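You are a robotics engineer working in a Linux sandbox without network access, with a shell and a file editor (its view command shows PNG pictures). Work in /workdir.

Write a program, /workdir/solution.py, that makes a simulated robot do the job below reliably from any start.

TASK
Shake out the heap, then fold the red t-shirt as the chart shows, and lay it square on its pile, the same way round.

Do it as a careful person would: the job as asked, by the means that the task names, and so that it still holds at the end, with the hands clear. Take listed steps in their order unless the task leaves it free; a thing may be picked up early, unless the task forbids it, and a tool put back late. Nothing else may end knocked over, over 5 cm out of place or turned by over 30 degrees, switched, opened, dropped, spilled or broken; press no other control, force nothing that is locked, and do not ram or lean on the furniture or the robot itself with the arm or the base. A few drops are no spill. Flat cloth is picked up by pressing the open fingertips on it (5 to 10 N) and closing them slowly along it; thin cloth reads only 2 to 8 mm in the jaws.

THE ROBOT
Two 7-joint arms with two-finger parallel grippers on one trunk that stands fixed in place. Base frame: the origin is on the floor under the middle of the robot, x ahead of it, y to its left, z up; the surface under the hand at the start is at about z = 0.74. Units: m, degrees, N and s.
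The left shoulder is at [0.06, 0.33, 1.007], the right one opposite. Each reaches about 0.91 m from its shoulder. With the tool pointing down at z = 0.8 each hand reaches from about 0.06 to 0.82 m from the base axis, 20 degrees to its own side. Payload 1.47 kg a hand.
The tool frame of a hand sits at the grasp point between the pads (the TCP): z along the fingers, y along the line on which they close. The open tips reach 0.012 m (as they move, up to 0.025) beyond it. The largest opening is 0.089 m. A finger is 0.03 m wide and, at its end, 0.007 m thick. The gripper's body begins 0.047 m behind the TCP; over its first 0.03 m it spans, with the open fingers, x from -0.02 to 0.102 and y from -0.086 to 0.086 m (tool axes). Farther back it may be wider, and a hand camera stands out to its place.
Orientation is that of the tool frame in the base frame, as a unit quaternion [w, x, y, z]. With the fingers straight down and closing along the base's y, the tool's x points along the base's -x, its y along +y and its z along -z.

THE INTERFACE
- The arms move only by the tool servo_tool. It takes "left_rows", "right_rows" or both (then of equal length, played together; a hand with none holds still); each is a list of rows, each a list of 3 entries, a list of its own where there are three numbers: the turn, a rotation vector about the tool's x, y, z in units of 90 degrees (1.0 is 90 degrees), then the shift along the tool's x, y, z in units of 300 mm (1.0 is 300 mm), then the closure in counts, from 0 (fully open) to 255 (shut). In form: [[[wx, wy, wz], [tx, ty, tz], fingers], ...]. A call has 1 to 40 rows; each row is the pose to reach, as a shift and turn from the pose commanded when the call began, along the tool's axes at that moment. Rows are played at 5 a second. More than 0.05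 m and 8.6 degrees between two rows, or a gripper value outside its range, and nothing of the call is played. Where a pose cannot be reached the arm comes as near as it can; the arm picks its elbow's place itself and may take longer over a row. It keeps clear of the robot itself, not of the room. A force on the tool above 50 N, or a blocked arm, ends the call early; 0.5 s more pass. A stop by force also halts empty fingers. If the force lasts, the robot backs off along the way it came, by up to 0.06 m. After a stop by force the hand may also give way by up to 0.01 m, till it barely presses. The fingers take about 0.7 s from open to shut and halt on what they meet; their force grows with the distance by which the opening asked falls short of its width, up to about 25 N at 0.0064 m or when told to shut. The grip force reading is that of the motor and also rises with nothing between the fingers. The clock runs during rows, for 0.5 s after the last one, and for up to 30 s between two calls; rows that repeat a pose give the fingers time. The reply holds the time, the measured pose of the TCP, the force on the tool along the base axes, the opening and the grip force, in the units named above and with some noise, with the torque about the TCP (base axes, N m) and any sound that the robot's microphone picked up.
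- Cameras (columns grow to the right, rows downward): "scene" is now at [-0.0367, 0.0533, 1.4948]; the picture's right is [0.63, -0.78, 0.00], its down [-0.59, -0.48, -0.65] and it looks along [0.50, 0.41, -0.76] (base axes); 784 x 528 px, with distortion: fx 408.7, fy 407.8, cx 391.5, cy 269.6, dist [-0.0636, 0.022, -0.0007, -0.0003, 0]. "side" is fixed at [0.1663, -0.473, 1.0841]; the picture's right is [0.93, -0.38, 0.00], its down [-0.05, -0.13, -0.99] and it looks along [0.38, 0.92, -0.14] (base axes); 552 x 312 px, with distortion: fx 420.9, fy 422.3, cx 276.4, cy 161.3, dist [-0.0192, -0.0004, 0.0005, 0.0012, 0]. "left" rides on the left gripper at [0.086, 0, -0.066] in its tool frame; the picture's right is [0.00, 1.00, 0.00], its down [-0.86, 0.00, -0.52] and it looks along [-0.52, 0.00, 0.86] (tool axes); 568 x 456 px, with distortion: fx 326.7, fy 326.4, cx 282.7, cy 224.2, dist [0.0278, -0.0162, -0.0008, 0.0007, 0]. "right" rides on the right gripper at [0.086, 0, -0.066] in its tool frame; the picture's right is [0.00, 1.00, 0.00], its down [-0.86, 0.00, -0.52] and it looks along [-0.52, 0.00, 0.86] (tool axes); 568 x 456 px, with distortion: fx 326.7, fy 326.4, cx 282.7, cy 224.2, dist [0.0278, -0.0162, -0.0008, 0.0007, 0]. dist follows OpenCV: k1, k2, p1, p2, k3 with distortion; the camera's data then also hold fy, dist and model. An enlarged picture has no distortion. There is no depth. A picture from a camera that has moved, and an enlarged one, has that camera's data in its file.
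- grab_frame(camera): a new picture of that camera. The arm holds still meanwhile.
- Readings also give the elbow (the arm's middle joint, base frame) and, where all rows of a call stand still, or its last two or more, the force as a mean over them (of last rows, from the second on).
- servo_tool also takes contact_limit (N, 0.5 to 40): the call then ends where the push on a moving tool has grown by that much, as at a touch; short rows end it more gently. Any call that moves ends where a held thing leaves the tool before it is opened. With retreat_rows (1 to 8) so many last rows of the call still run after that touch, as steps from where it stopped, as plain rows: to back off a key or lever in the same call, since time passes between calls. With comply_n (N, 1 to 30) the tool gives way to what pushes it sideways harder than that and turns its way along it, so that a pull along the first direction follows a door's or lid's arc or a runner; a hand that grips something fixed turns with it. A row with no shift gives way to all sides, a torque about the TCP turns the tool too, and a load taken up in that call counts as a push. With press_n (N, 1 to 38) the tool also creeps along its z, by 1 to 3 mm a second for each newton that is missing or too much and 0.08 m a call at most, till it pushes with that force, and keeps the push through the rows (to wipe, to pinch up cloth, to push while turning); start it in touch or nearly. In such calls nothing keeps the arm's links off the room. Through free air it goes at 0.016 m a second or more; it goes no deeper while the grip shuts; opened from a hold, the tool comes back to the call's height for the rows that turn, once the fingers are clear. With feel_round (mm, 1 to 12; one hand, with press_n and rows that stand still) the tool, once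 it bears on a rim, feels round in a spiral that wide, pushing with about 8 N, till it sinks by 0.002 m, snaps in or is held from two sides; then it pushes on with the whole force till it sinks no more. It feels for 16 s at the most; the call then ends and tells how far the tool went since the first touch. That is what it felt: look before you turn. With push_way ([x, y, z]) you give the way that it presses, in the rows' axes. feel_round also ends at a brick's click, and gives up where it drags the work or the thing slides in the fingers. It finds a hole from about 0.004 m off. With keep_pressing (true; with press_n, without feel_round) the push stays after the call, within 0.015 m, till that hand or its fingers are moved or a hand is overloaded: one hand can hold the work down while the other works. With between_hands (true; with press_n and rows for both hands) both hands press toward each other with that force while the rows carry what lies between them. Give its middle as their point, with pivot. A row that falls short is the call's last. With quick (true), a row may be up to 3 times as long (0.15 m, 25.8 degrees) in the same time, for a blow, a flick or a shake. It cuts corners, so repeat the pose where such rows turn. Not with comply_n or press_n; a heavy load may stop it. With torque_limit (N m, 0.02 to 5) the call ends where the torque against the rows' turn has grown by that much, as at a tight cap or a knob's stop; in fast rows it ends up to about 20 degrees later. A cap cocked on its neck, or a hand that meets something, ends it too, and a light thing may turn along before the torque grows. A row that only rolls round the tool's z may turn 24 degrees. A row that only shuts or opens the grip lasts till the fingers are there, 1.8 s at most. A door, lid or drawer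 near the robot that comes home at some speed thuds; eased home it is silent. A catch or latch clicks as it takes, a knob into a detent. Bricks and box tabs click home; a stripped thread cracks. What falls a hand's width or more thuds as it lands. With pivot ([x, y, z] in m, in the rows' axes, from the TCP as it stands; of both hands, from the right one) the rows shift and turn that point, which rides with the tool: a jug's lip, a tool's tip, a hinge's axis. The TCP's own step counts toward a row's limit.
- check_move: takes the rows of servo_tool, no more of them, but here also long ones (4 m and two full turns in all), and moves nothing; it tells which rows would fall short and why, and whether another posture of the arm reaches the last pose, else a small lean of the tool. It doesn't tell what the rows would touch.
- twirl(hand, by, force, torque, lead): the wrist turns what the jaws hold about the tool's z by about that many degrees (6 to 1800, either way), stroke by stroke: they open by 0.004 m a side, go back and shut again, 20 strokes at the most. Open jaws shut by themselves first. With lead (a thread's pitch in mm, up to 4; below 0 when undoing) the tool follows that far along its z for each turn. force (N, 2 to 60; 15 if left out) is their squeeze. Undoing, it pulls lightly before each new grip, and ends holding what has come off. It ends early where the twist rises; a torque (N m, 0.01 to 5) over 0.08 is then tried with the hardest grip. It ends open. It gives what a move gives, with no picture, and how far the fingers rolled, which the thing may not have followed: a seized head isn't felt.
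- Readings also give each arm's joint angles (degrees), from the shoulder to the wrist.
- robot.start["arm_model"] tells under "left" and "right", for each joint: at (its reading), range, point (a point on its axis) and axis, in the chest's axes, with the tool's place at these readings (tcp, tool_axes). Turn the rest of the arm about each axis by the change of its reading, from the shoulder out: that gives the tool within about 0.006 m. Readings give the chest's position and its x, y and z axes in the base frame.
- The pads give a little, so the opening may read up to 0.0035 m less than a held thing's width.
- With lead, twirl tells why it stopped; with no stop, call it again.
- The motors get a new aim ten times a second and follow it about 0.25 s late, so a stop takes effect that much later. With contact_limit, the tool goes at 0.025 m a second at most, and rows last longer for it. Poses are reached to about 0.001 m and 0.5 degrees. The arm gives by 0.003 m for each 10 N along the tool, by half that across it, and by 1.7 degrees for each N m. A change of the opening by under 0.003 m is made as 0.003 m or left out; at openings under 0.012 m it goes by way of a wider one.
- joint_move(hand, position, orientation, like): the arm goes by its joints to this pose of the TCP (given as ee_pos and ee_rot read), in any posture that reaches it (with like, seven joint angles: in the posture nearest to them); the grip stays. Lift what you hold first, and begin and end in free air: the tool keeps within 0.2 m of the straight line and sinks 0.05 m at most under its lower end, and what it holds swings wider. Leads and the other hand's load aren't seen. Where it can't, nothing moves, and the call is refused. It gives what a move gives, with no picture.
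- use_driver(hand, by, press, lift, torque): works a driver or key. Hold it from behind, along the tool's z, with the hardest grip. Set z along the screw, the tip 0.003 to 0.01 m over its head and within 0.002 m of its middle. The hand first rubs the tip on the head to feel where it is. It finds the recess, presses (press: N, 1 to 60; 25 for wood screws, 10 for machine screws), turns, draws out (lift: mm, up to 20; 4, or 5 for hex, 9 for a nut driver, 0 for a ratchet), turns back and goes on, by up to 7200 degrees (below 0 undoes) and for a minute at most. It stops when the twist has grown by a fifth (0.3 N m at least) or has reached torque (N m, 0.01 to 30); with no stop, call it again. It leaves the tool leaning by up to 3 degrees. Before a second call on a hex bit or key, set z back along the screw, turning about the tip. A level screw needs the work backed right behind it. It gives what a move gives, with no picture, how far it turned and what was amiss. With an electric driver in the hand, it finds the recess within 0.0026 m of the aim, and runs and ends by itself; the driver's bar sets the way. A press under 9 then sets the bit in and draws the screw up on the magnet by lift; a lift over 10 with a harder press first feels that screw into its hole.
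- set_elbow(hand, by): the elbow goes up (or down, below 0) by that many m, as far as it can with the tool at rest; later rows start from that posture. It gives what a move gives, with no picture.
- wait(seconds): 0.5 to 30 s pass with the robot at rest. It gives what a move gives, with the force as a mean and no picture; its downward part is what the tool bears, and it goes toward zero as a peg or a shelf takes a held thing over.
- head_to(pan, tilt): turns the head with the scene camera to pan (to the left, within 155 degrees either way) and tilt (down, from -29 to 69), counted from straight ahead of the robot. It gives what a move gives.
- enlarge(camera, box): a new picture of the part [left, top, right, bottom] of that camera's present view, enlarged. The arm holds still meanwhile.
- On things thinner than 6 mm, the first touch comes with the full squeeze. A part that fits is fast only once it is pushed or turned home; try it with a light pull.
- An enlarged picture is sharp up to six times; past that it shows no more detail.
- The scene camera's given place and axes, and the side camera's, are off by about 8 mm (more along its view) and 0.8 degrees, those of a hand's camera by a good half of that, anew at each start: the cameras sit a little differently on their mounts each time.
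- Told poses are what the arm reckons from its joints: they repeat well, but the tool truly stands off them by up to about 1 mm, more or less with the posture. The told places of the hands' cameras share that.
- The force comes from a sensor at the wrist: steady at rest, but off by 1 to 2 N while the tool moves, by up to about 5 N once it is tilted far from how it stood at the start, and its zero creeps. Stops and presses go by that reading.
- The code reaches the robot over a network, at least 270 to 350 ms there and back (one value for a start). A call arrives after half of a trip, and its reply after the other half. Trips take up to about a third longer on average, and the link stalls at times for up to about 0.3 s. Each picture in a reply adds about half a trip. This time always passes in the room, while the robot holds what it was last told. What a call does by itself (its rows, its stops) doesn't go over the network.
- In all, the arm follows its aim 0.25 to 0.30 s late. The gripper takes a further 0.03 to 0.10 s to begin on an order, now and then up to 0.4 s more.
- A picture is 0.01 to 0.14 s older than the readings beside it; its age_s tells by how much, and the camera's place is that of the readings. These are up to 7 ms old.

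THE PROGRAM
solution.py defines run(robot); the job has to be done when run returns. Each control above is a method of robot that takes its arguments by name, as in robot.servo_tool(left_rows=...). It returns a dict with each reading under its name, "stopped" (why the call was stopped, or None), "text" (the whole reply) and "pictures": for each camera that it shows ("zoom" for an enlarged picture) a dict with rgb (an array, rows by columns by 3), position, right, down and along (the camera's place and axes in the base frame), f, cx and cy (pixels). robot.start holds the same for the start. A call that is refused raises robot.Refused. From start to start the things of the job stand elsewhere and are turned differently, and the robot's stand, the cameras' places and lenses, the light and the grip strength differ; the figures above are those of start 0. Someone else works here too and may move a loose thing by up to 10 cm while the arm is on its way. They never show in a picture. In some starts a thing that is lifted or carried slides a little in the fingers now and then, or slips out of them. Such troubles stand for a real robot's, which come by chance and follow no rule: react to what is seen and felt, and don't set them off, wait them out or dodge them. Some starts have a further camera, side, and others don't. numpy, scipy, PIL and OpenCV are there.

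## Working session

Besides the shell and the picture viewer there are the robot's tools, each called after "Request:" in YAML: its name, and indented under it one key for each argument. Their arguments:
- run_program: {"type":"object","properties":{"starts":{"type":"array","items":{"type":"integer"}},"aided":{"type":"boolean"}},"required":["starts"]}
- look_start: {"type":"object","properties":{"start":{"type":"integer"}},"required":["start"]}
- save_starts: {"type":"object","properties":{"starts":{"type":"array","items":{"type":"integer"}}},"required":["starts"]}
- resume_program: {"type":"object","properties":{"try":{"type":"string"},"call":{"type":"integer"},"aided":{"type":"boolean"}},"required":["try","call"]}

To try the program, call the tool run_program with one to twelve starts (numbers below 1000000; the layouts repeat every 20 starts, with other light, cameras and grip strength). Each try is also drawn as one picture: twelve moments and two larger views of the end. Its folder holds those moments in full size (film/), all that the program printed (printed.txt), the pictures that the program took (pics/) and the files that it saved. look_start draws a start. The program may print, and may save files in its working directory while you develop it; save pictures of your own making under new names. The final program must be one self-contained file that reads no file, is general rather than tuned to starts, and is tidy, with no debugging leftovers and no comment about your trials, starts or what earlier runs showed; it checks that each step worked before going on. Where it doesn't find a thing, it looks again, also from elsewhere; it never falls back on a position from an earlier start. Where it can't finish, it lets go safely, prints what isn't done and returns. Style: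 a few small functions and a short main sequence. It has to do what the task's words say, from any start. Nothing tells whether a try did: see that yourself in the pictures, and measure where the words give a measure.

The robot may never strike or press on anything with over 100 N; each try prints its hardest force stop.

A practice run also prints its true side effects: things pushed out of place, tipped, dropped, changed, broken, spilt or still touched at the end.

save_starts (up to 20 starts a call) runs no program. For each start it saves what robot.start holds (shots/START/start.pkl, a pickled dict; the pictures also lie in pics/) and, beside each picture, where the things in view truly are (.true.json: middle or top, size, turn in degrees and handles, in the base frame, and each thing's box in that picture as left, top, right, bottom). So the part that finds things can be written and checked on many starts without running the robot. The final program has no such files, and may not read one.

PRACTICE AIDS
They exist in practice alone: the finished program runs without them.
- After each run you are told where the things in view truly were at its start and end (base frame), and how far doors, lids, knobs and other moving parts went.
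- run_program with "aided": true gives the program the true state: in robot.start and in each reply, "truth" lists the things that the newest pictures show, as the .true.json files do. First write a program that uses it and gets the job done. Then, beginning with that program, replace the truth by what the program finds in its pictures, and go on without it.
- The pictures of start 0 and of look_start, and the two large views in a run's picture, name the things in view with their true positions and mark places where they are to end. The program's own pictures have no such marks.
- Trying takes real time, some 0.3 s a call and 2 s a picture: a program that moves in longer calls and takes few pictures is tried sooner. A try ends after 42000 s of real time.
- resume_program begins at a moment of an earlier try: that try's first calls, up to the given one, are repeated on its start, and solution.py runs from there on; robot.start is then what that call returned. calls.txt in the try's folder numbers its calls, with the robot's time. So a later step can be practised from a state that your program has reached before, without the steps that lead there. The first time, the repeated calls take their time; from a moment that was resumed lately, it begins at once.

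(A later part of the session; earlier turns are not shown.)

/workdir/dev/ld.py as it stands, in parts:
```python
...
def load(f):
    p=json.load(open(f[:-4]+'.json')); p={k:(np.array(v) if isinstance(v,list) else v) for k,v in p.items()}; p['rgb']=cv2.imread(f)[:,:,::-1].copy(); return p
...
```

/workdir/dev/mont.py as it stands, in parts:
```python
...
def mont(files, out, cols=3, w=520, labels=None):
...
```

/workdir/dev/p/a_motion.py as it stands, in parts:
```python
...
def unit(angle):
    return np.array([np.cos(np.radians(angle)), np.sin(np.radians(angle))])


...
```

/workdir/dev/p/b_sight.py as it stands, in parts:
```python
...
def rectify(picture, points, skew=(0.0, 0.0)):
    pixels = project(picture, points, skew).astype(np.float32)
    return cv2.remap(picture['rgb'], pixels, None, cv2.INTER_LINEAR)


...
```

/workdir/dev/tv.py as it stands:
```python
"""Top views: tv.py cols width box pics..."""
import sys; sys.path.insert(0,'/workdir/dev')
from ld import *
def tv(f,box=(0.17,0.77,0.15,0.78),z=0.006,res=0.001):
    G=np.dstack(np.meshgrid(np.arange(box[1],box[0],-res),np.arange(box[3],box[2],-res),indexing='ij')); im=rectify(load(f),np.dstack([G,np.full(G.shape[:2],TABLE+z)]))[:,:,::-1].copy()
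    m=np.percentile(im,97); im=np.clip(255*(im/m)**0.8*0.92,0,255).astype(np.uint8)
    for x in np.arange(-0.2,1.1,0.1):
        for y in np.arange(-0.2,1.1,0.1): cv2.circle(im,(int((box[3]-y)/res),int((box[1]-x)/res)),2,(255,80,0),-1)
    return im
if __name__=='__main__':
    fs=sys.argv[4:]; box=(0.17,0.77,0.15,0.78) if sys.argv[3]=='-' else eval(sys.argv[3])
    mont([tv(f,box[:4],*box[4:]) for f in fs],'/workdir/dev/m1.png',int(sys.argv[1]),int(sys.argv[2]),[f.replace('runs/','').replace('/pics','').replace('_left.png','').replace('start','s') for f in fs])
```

View /workdir/dev/m1.png

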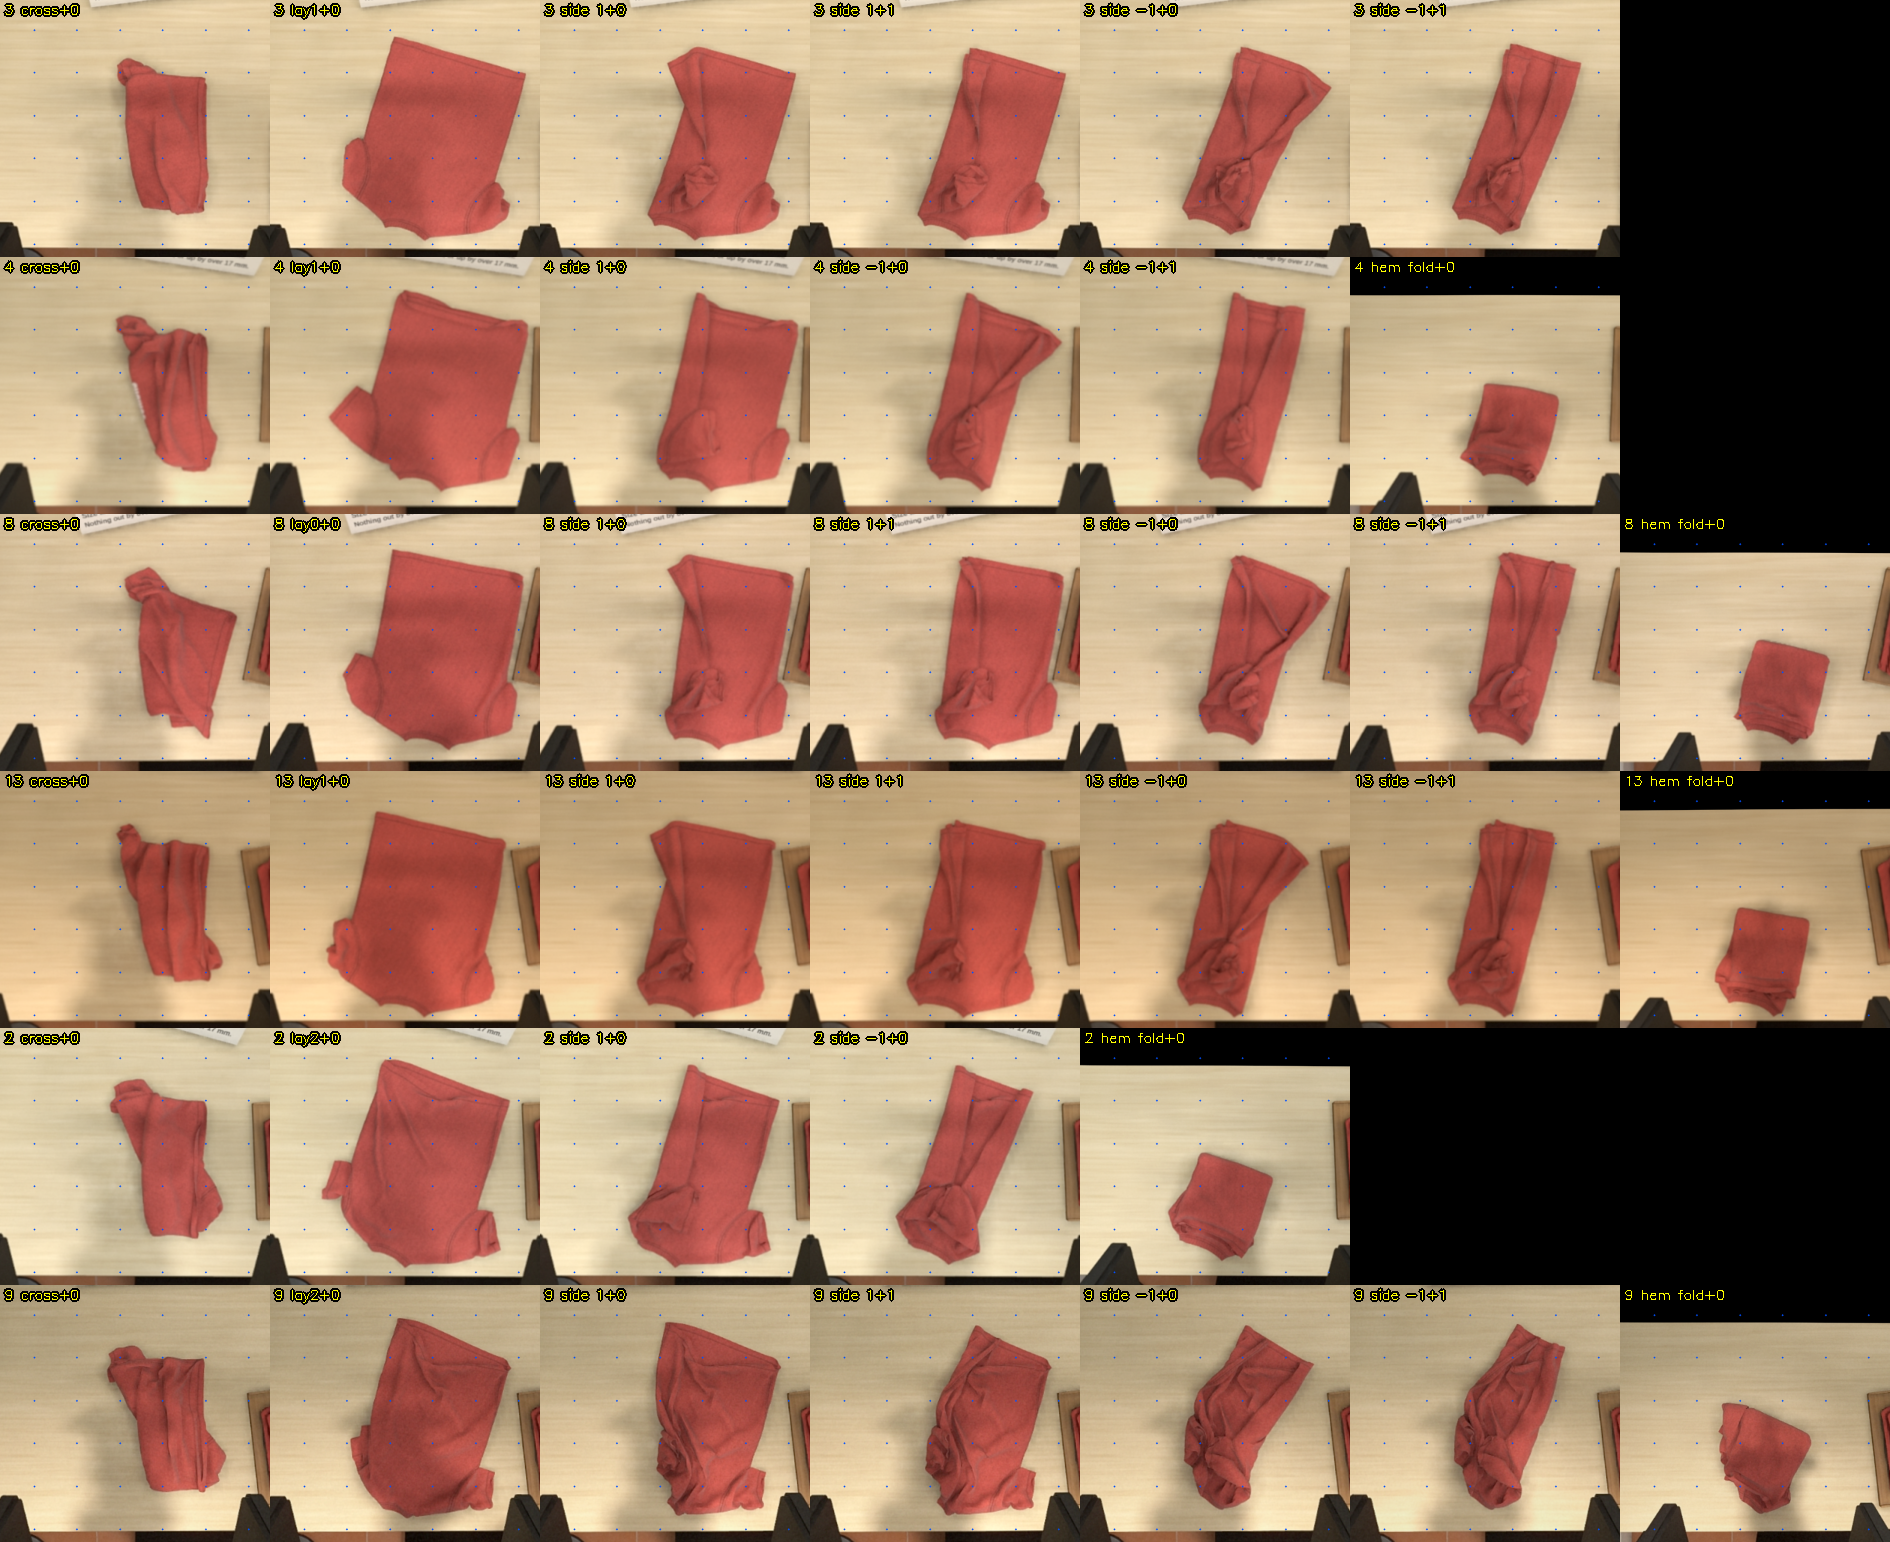

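```bash
cd /workdir; for s in 3 4 8 13 2; do echo "== $s"; grep -E "widths|fold_in|^packet|^spots|truth" runs/011_start$s/log.txt | sed 's/truth.*open/open/' | awk '/fold_in/{p=1} p' | cut -c1-160 | uniq | grep -v "widths -1 \[1[0-9][0-9], 1[3-9]" ; done; python3 dev/st.py 011 "end+0" 5 380 "(0.24,0.64,-0.12,0.26,0.065)" 4,8,13,2,9
```

```text
== 3
fold_in [0.145 0.201] 55 line 0.079 flap 0.106
      open 0.72 top 0.773 {}
   widths 1 [84, 82, 79, 78, 77, 77, 77, 77, 77, 90, 116, 140, 123, 95] ends -0.007 0.431
fold_in [0.397 0.114] 90 line 0.083 flap 0.047
      open 0.69 top 0.773 {}
   widths 1 [84, 81, 79, 79, 78, 78, 78, 78, 78, 80, 80, 83, 89, 81] ends -0.008 0.429
fold_in [ 0.133 -0.184] -55 line 0.083 flap 0.085
      open 0.51 top 0.784 {}
   widths 1 [101, 98, 95, 93, 92, 90, 88, 86, 84, 83, 81, 83, 88, 80] ends 0.002 0.426
   widths -1 [59, 59, 62, 67, 70, 74, 81, 86, 90, 101, 119, 133, 144, 86] ends 0.002 0.426
fold_in [ 0.378 -0.139] -90 line 0.087 flap 0.043
      open 0.48 top 0.784 {}
   widths 1 [101, 98, 95, 93, 93, 90, 89, 87, 86, 85, 84, 83, 90, 83] ends 0.002 0.436
   widths -1 [58, 59, 62, 67, 70, 74, 77, 79, 82, 85, 86, 87, 86, 84] ends 0.002 0.436
      open 0.48 top 0.784 {}
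spots [array([0.433, 0.066]), array([ 0.434, -0.062])]
      open 0.26 top 0.783 {}
== 4
fold_in [0.118 0.219] 90 line 0.079 flap 0.12
      open 0.72 top 0.776 {}
   widths 1 [69, 77, 79, 77, 76, 78, 80, 81, 83, 85, 86, 89, 91, 92] ends 0.004 0.436
   widths 1 [86, 93, 94, 92, 91, 93, 94, 95, 96, 98, 100, 102, 103, 104] ends 0.0 0.433
fold_in [ 0.118 -0.191] -90 line 0.071 flap 0.1
      open 0.52 top 0.784 {}
   widths 1 [86, 94, 95, 93, 92, 94, 95, 96, 97, 99, 101, 102, 104, 104] ends -0.0 0.432
   widths -1 [69, 69, 69, 69, 68, 68, 70, 69, 71, 87, 110, 127, 126, 0] ends -0.0 0.432
fold_in [ 0.364 -0.129] -90 line 0.075 flap 0.055
      open 0.5 top 0.783 {}
   widths 1 [84, 92, 94, 92, 91, 93, 95, 97, 98, 100, 104, 106, 109, 111] ends 0.002 0.439
   widths -1 [70, 70, 71, 71, 70, 72, 73, 72, 71, 69, 69, 67, 65, 59] ends 0.002 0.439
      open 0.5 top 0.783 {}
spots [array([0.424, 0.086]), array([ 0.439, -0.04 ])]
      open 0.26 top 0.785 {}
spots [array([0.217, 0.064]), array([ 0.229, -0.062])]
packet [ 0.011 -0.089] [0.23  0.097] held [0.189 0.   ] hang 0.17753866299353316
      open 0.09 top 1.037 {}
      open 0.25 top 0.829 {}
      open 0.28 top 0.827 {}
== 8
fold_in [0.144 0.2  ] 55 line 0.079 flap 0.099
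      open 0.72 top 0.776 {}
   widths 1 [65, 73, 65, 67, 67, 71, 73, 75, 76, 78, 90, 117, 127, 104] ends -0.002 0.429
fold_in [0.402 0.113] 90 line 0.083 flap 0.047
      open 0.7 top 0.777 {}
   widths 1 [75, 82, 73, 77, 78, 82, 84, 86, 89, 91, 93, 93, 93, 93] ends -0.002 0.429
fold_in [ 0.134 -0.187] -55 line 0.078 flap 0.087
      open 0.51 top 0.784 {}
   widths 1 [85, 99, 91, 89, 90, 90, 91, 92, 92, 94, 93, 94, 91, 93] ends 0.005 0.428
   widths -1 [52, 54, 59, 62, 64, 66, 68, 77, 95, 112, 124, 138, 120, 6] ends 0.005 0.428
fold_in [ 0.361 -0.138] -90 line 0.082 flap 0.048
      open 0.48 top 0.778 {}
   widths 1 [85, 99, 91, 89, 91, 91, 92, 92, 94, 96, 97, 97, 97, 102] ends 0.005 0.435
   widths -1 [52, 54, 60, 62, 65, 66, 66, 68, 67, 71, 74, 75, 75, 75] ends 0.005 0.435
      open 0.48 top 0.778 {}
spots [array([0.433, 0.066]), array([ 0.432, -0.043])]
      open 0.26 top 0.784 {}
spots [array([0.224, 0.053]), array([ 0.222, -0.059])]
packet [ 0.008 -0.091] [0.225 0.093] held [ 0.189 -0.002] hang 0.18049613886967678
      open 0.09 top 1.04 {}
      open 0.25 top 0.831 {}
      open 0.27 top 0.83 {}
== 13
fold_in [0.132 0.183] 55 line 0.071 flap 0.096
      open 0.71 top 0.775 {}
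   widths 1 [75, 68, 71, 70, 70, 74, 73, 73, 72, 84, 109, 129, 118, 86] ends -0.01 0.432
   widths -1 [150, 202, 211, 201, 181, 167, 165, 166, 164, 163, 161, 158, 154, 152] ends -0.01 0.432
fold_in [0.395 0.111] 90 line 0.083 flap 0.047
      open 0.69 top 0.775 {}
   widths 1 [99, 94, 93, 91, 90, 92, 91, 88, 87, 86, 85, 93, 96, 85] ends -0.013 0.431
fold_in [ 0.126 -0.174] -55 line 0.064 flap 0.094
      open 0.5 top 0.786 {}
   widths 1 [97, 96, 92, 91, 90, 92, 91, 89, 87, 86, 85, 93, 96, 85] ends -0.01 0.432
   widths -1 [61, 63, 65, 65, 65, 66, 68, 68, 75, 93, 113, 129, 124, 73] ends -0.01 0.432
fold_in [ 0.365 -0.134] -90 line 0.076 flap 0.054
      open 0.47 top 0.785 {}
   widths 1 [97, 94, 91, 90, 89, 91, 91, 88, 87, 86, 85, 93, 98, 89] ends -0.01 0.433
   widths -1 [61, 63, 65, 67, 67, 68, 71, 73, 74, 73, 73, 73, 73, 70] ends -0.01 0.433
      open 0.47 top 0.785 {}
spots [array([0.419, 0.073]), array([ 0.431, -0.049])]
      open 0.26 top 0.782 {}
spots [array([0.218, 0.06 ]), array([ 0.224, -0.062])]
packet [-0.007 -0.089] [0.224 0.102] held [ 0.187 -0.001] hang 0.19372896533129083
      open 0.1 top 1.062 {}
      open 0.24 top 0.835 {}
      open 0.27 top 0.829 {}
== 2
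fold_in [0.14  0.194] 55 line 0.071 flap 0.107
      open 0.69 top 0.778 {}
   widths 1 [84, 97, 81, 71, 68, 68, 71, 72, 72, 73, 72, 74, 75, 77] ends -0.02 0.438
   widths -1 [156, 209, 234, 216, 202, 154, 153, 152, 154, 152, 150, 148, 149, 147] ends -0.02 0.438
   widths 1 [85, 100, 83, 73, 70, 69, 72, 73, 74, 74, 74, 75, 77, 78] ends -0.018 0.44
   widths -1 [151, 203, 233, 215, 201, 153, 152, 150, 152, 151, 148, 147, 147, 146] ends -0.018 0.44
fold_in [ 0.145 -0.202] -55 line 0.079 flap 0.107
      open 0.5 top 0.779 {}
   widths 1 [88, 105, 93, 81, 78, 78, 78, 77, 76, 76, 76, 79, 80, 83] ends -0.009 0.437
   widths -1 [92, 93, 80, 77, 80, 83, 85, 88, 91, 94, 95, 97, 100, 103] ends -0.009 0.437
   widths 1 [88, 105, 93, 81, 78, 78, 78, 77, 76, 76, 76, 79, 80, 83] ends -0.009 0.437
   widths -1 [92, 93, 80, 77, 80, 83, 85, 88, 91, 94, 95, 97, 100, 103] ends -0.009 0.437
      open 0.5 top 0.779 {}
spots [array([0.43 , 0.058]), array([ 0.428, -0.077])]
      open 0.26 top 0.794 {}
spots [array([0.223, 0.06 ]), array([ 0.222, -0.068])]
packet [ 0.005 -0.095] [0.226 0.11 ] held [ 0.189 -0.005] hang 0.18423749898521868
      open 0.09 top 1.052 {}
      open 0.29 top 0.836 {}
      open 0.32 top 0.827 {}
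```

View /workdir/dev/m1.png

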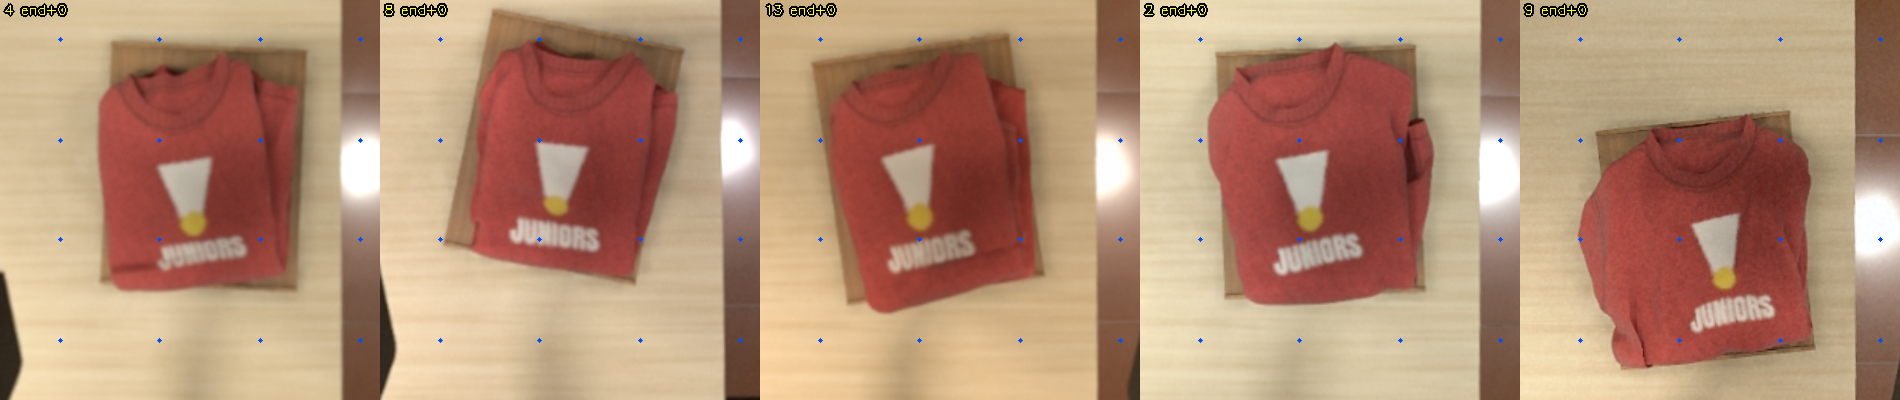

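```bash
cd /workdir; python3 - <<'E'
import sys; sys.path.insert(0,'dev')
from st import *
import re
ims=[];labs=[]
def crop(f,c,half=(0.15,0.06)):
    p=load(f); r=np.array(p['right']); 
    u,v=np.meshgrid(np.arange(-half[0],half[0],0.0005),np.arange(half[1],-half[1],-0.0005))
    P=c+u[...,None]*r+v[...,None]*np.array([0,0,1.])
    im=rectify(p,P)[:,:,::-1].copy(); m=np.percentile(im,97); return np.clip(255*(im/m)**0.8*0.92,0,255).astype(np.uint8)
for run,s,c in (('011',4,(0.466,0.052)),('011',8,(0.482,0.077)),('011',13,(0.464,0.084)),('011',2,(0.457,0.074)),('010',5,(0.455,0.039))):
    d=f'runs/{run}_start{s}/pics/'
    for cam in ('side','scene'):
        fs=sorted(glob.glob(d+f'*_{cam}.png'))
        if len(fs)>1: ims.append(crop(fs[-1],np.r_[c,0.80],(0.17,0.12))); labs.append(f'{s} {cam}')
mont(ims,'dev/m1.png',4,480,labs)
E
```

```text
(no output)
```

View /workdir/dev/m1.png

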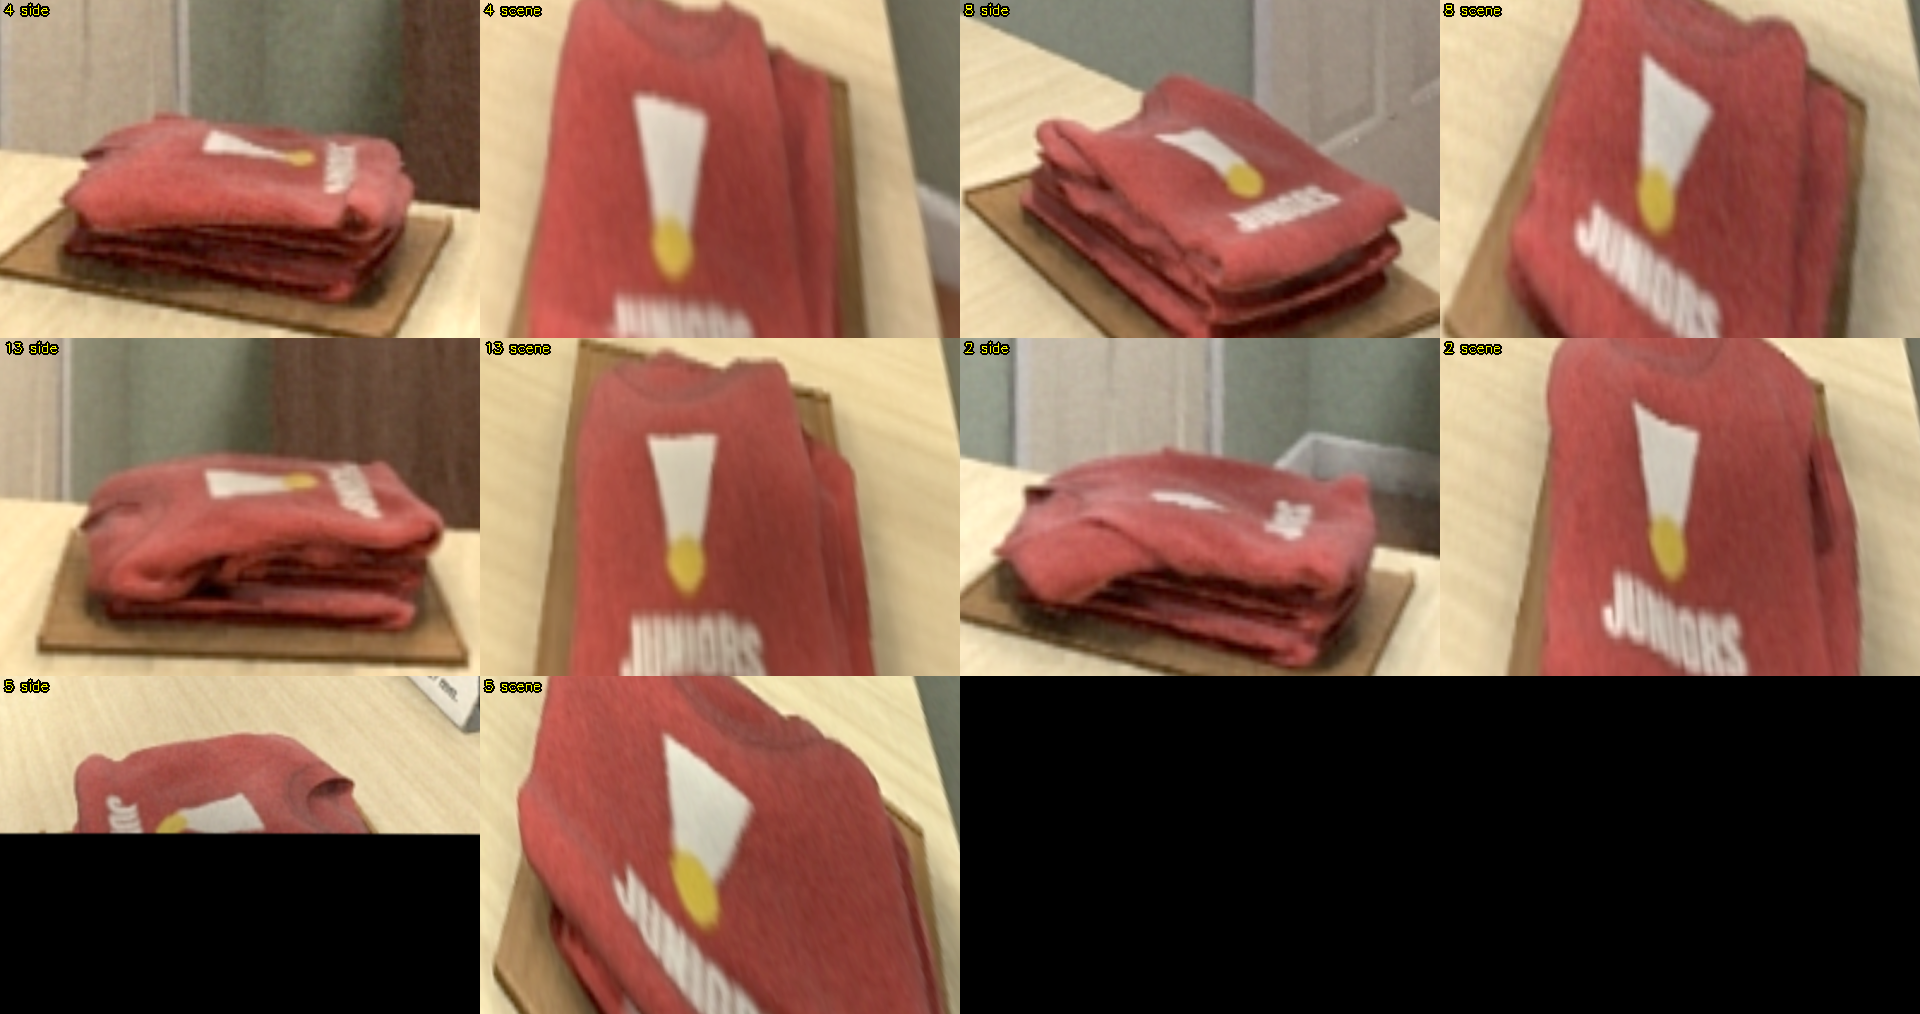

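```bash
cd /workdir; grep -A12 "STEP hem fold" runs/011_start3/log.txt | cut -c1-260; python3 dev/st.py 011 "side 1+0,side -1+0" 5 380 "(0.19,0.51,0.27,0.6,0.012)" 3,4,8,13,2
```

```text
STEP hem fold
spots [array([0.433, 0.066]), array([ 0.434, -0.062])]
  t228.4 r3649 n12 {'quick': True} |l [0.662 0.384 0.764] e1 F[-0.1, 0.4, 1.1] o0.0364 q[-22, 54, 23, 69, -10, 75, 71] |r [0.623 0.263 0.767] e2 F[-0.3, -0.6, 0.2] o0.036 q[42, 65, 3, 58, 31, 30, -37]
  t229.7 r3668 n2  |l [0.662 0.385 0.749] e1 F[-0.1, 1.0, 0.9] o0.0364 q[-22, 55, 22, 68, -10, 74, 71] |r [0.625 0.262 0.753] e1 F[-0.3, -0.7, 0.0] o0.036 q[42, 67, 2, 56, 31, 29, -37]
  t231.1 r3701 n2  |l [0.662 0.384 0.748] e1 F[0.0, 0.6, 1.8] o0.0364 q[-22, 56, 22, 68, -10, 74, 71] |r [0.625 0.262 0.752] e2 F[-1.1, -1.3, 2.6] o0.036 q[42, 67, 2, 56, 31, 29, -37]
  t232.4 r3728 n2  |l [0.663 0.384 0.747] e3 F[-0.4, 0.3, 5.1] o0.0364 q[-22, 56, 22, 68, -10, 74, 71] |r [0.626 0.262 0.752] e3 F[-1.4, -2.0, 4.1] o0.036 q[42, 67, 2, 56, 31, 29, -37]
  t234.6 r3782 n4  |l [0.646 0.389 0.748] e1 F[0.6, 0.2, 4.2] o0.0048 q[-24, 52, 22, 75, -10, 71, 70] |r [0.609 0.271 0.751] e1 F[0.1, -0.9, 1.2] o0.0028 q[44, 66, 2, 59, 31, 27, -36]
  t239.3 r3884 n16  |l [0.308 0.504 0.761] e1 F[0.1, 1.0, 2.0] o0.0044 q[-37, -2, -2, 152, 11, 41, 24] |r [0.271 0.386 0.761] e1 F[0.1, -0.5, 1.2] o0.0028 q[82, 59, -15, 62, 17, 47, 13]
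  t241.8 r3946 n9  |l [0.308 0.504 0.762] e115 F[-0.1, 1.2, 1.3] o0.0304 q[-37, -2, -2, 152, 11, 41, 25] |r [0.272 0.386 0.762] e116 F[-0.2, -0.3, 0.1] o0.0296 q[82, 60, -15, 61, 17, 48, 13]
    STOP stopped in row 5 (left hand): the arm was blocked (arm near the other arm); the commanded pose is now the measured one
SETBACK Traceback (most recent call last):
  File "solution.py", line 702, in run
    fold_hem(arms, frame, mask)
```

View /workdir/dev/m1.png

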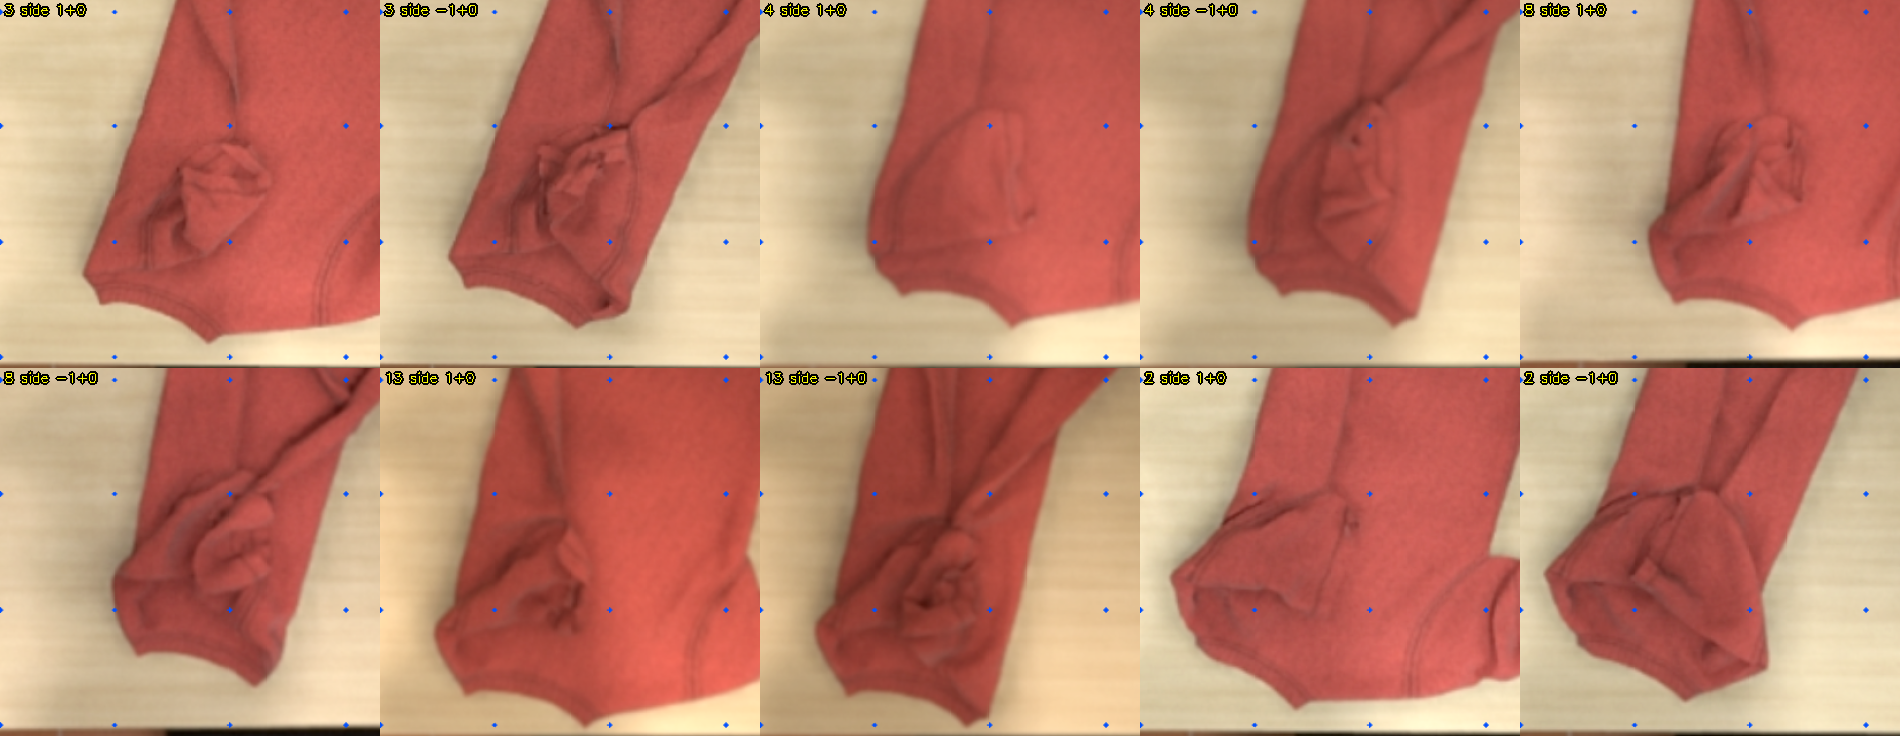

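```bash
cd /workdir; python3 - <<'E'
import sys; sys.path.insert(0,'dev')
from st import *
ims=[];labs=[]
for s in (0,1,2,5,7,9,14,3,4,8):
    d=f'runs/010_start{s}/pics/'
    fs=sorted(glob.glob(d+'*_scene.png'))[1:]
    f=fs[1] if s in (3,4,8) else fs[0]
    p=load(f); u,v=np.meshgrid(np.arange(0.3,-0.3,-0.001),np.arange(0.55,-0.03,-0.001))
    P=np.r_[0.42,0.4,0.74]+u[...,None]*np.r_[unit(74),0]+v[...,None]*np.array([0,0,1.])
    im=rectify(p,P)[:,:,::-1].copy(); ims.append(im); labs.append(str(s))
mont(ims,'dev/m1.png',5,380,labs)
E
```

```text
(no output)
```

View /workdir/dev/m1.png

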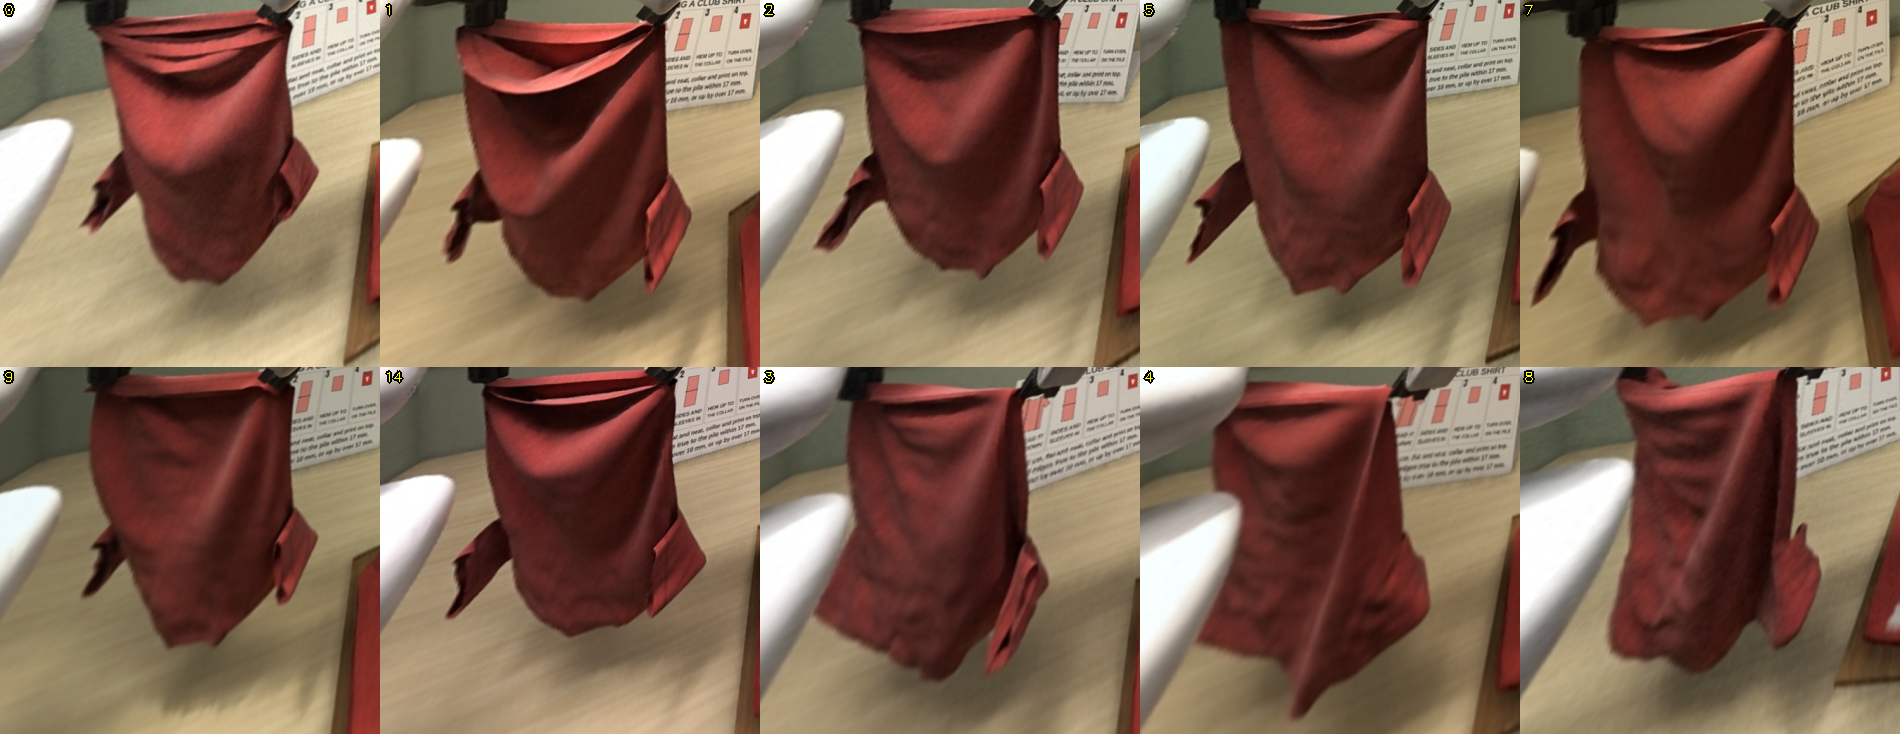

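```bash
cd /workdir; cat dev/kin.py; grep -h -B1 "near the other arm" runs/0*/log.txt | grep "^  t" | cut -c1-250; for s in 4 8 13 2 9; do grep -A12 "STEP hem fold" runs/011_start$s/log.txt | grep "^  t" | sed -n '6,7p' | cut -c1-250; done
```

```text
import numpy as np, pickle
from scipy.spatial.transform import Rotation as Rot
from scipy.optimize import least_squares
S=pickle.load(open('/workdir/shots/0/start.pkl','rb')); AM=S['arm_model']; CH=np.array([0,0,1.007])
def rod(a,t):
    K=np.array([[0,-a[2],a[1]],[a[2],0,-a[0]],[-a[1],a[0],0]]); return np.eye(3)+np.sin(t)*K+(1-np.cos(t))*K@K
def fk(h,q,full=False):
    m=AM[h]; R=np.eye(3); t=np.zeros(3); pts=[];axs=[]
    for i in range(7):
        a=np.array(m['axis'][i]); a/=np.linalg.norm(a); p=np.array(m['point'][i])
        pts.append(R@p+t+CH); axs.append(R@a)
        Ri=rod(a,np.radians(q[i]-m['at'][i])); t=R@(p-Ri@p)+t; R=R@Ri
    P=R@np.array(m['tcp'])+t+CH; RR=R@np.array(m['tool_axes']).T
    return (P,RR,np.array(pts),np.array(axs)) if full else (P,RR)
def ik(h,p,R,q0=None,it=80):
    m=AM[h]; q=np.array(m['at'] if q0 is None else q0,float); rg=np.array(m['range'])
    for _ in range(it):
        P,RR,pts,axs=fk(h,q,True)
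        e=np.r_[p-P,0.3*Rot.from_matrix(R@RR.T).as_rotvec()]
        if np.linalg.norm(e)<2e-4: break
        J=np.r_[np.cross(axs,P-pts).T,0.3*axs.T]
        Jp=J.T@np.linalg.inv(J@J.T+1e-3*np.eye(6)); dq=Jp@e+(np.eye(7)-Jp@J)@(-0.1*np.radians(q)*np.array([0,0,1,0,1,0,0]))*(_<it/2); dq*=min(1,0.3/np.abs(dq).max())
        q=np.clip(q+np.degrees(dq),rg[:,0],rg[:,1])
    return q,np.linalg.norm(e)
  t124.2 r2045 n5  |l [0.573 0.474 1.164] e54 F[-0.3, 0.0, -0.1] o0.0351 q[-53, 34, 74, 51, -36, 113, -176] |r [0.319 0.445 1.173] e55 F[8.1, -0.8, -5.3] o0.0328 q[101, 48, -62, 54, 60, 47, 175]
  t87.0 r1796 n5  |l [0.576 0.469 1.162] e52 F[0.1, -0.1, -0.4] o0.0356 q[-53, 36, 77, 51, -39, 114, 3] |r [0.305 0.461 1.175] e47 F[-0.3, -0.6, 0.1] o0.0349 q[68, 37, 9, 56, -8, 32, 74]
  t241.8 r3946 n9  |l [0.308 0.504 0.762] e115 F[-0.1, 1.2, 1.3] o0.0304 q[-37, -2, -2, 152, 11, 41, 25] |r [0.272 0.386 0.762] e116 F[-0.2, -0.3, 0.1] o0.0296 q[82, 60, -15, 61, 17, 48, 13]
  t216.8 r3544 n16  |l [0.308 0.485 0.76 ] e2 F[0.0, -0.2, 0.1] o0.0032 q[-38, -4, 0, 156, 14, 39, 25] |r [0.288 0.363 0.758] e2 F[0.1, -0.1, 1.3] o0.0041 q[80, 56, -14, 69, 19, 44, 10]
  t219.6 r3621 n8  |l [0.31  0.493 0.876] e2 F[-0.1, 0.0, -0.3] o0.0296 q[-42, -20, 3, 147, 10, 63, 29] |r [0.286 0.356 0.875] e2 F[-0.3, -0.3, 0.2] o0.0296 q[80, 45, -15, 68, 15, 56, 12]
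  t189.5 r2982 n16  |l [0.303 0.477 0.761] e3 F[0.2, -0.3, 0.8] o0.0053 q[-47, -6, 10, 157, 15, 40, 29] |r [0.282 0.374 0.76 ] e2 F[0.6, 0.3, 1.8] o0.0039 q[79, 56, -10, 67, 13, 45, 14]
  t192.8 r3065 n9  |l [0.285 0.489 0.875] e2 F[-0.1, 0.2, 0.0] o0.03 q[-35, -24, -6, 151, 6, 64, 34] |r [0.261 0.369 0.873] e3 F[0.1, 0.2, -0.2] o0.03 q[81, 46, -11, 67, 10, 55, 17]
  t247.0 r3995 n15  |l [0.285 0.514 0.758] e2 F[-0.1, -0.5, 0.6] o0.0053 q[-26, -4, -18, 155, 12, 39, 24] |r [0.273 0.396 0.759] e1 F[0.8, 0.2, 0.5] o0.0023 q[83, 60, -17, 63, 24, 44, 8]
  t250.6 r4052 n10  |l [0.251 0.529 0.873] e2 F[-0.1, 0.0, -0.6] o0.03 q[-20, -27, -30, 150, -6, 64, 34] |r [0.237 0.393 0.876] e1 F[-0.4, -0.4, 0.0] o0.0297 q[87, 48, -19, 65, 19, 53, 13]
  t245.5 r3970 n16  |l [0.318 0.537 0.758] e1 F[-0.3, 0.2, 1.3] o0.0036 q[-9, 5, -34, 146, 13, 43, 19] |r [0.274 0.411 0.761] e1 F[0.6, 0.9, 1.9] o0.0045 q[78, 60, -7, 62, 8, 39, 17]
  t248.7 r4026 n10  |l [0.286 0.556 0.873] e2 F[-0.2, 0.1, 0.1] o0.0303 q[-11, -16, -37, 141, -4, 64, 29] |r [0.238 0.411 0.877] e1 F[0.1, 0.2, 0.6] o0.0297 q[82, 49, -8, 63, 5, 50, 21]
  t319.8 r4779 n14  |l [0.319 0.517 0.761] e1 F[0.7, -0.2, 0.1] o0.0033 q[-22, 2, -17, 148, 10, 42, 20] |r [0.285 0.439 0.764] e1 F[0.6, -0.4, 0.3] o0.0019 q[78, 63, -8, 59, 7, 32, 18]
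  t322.9 r4828 n9  |l [0.304 0.531 0.875] e1 F[0.6, -0.2, 0.1] o0.03 q[-22, -15, -21, 142, 0, 64, 26] |r [0.262 0.432 0.877] e1 F[0.5, 0.0, 0.3] o0.0296 q[82, 50, -11, 64, 8, 41, 20]
```

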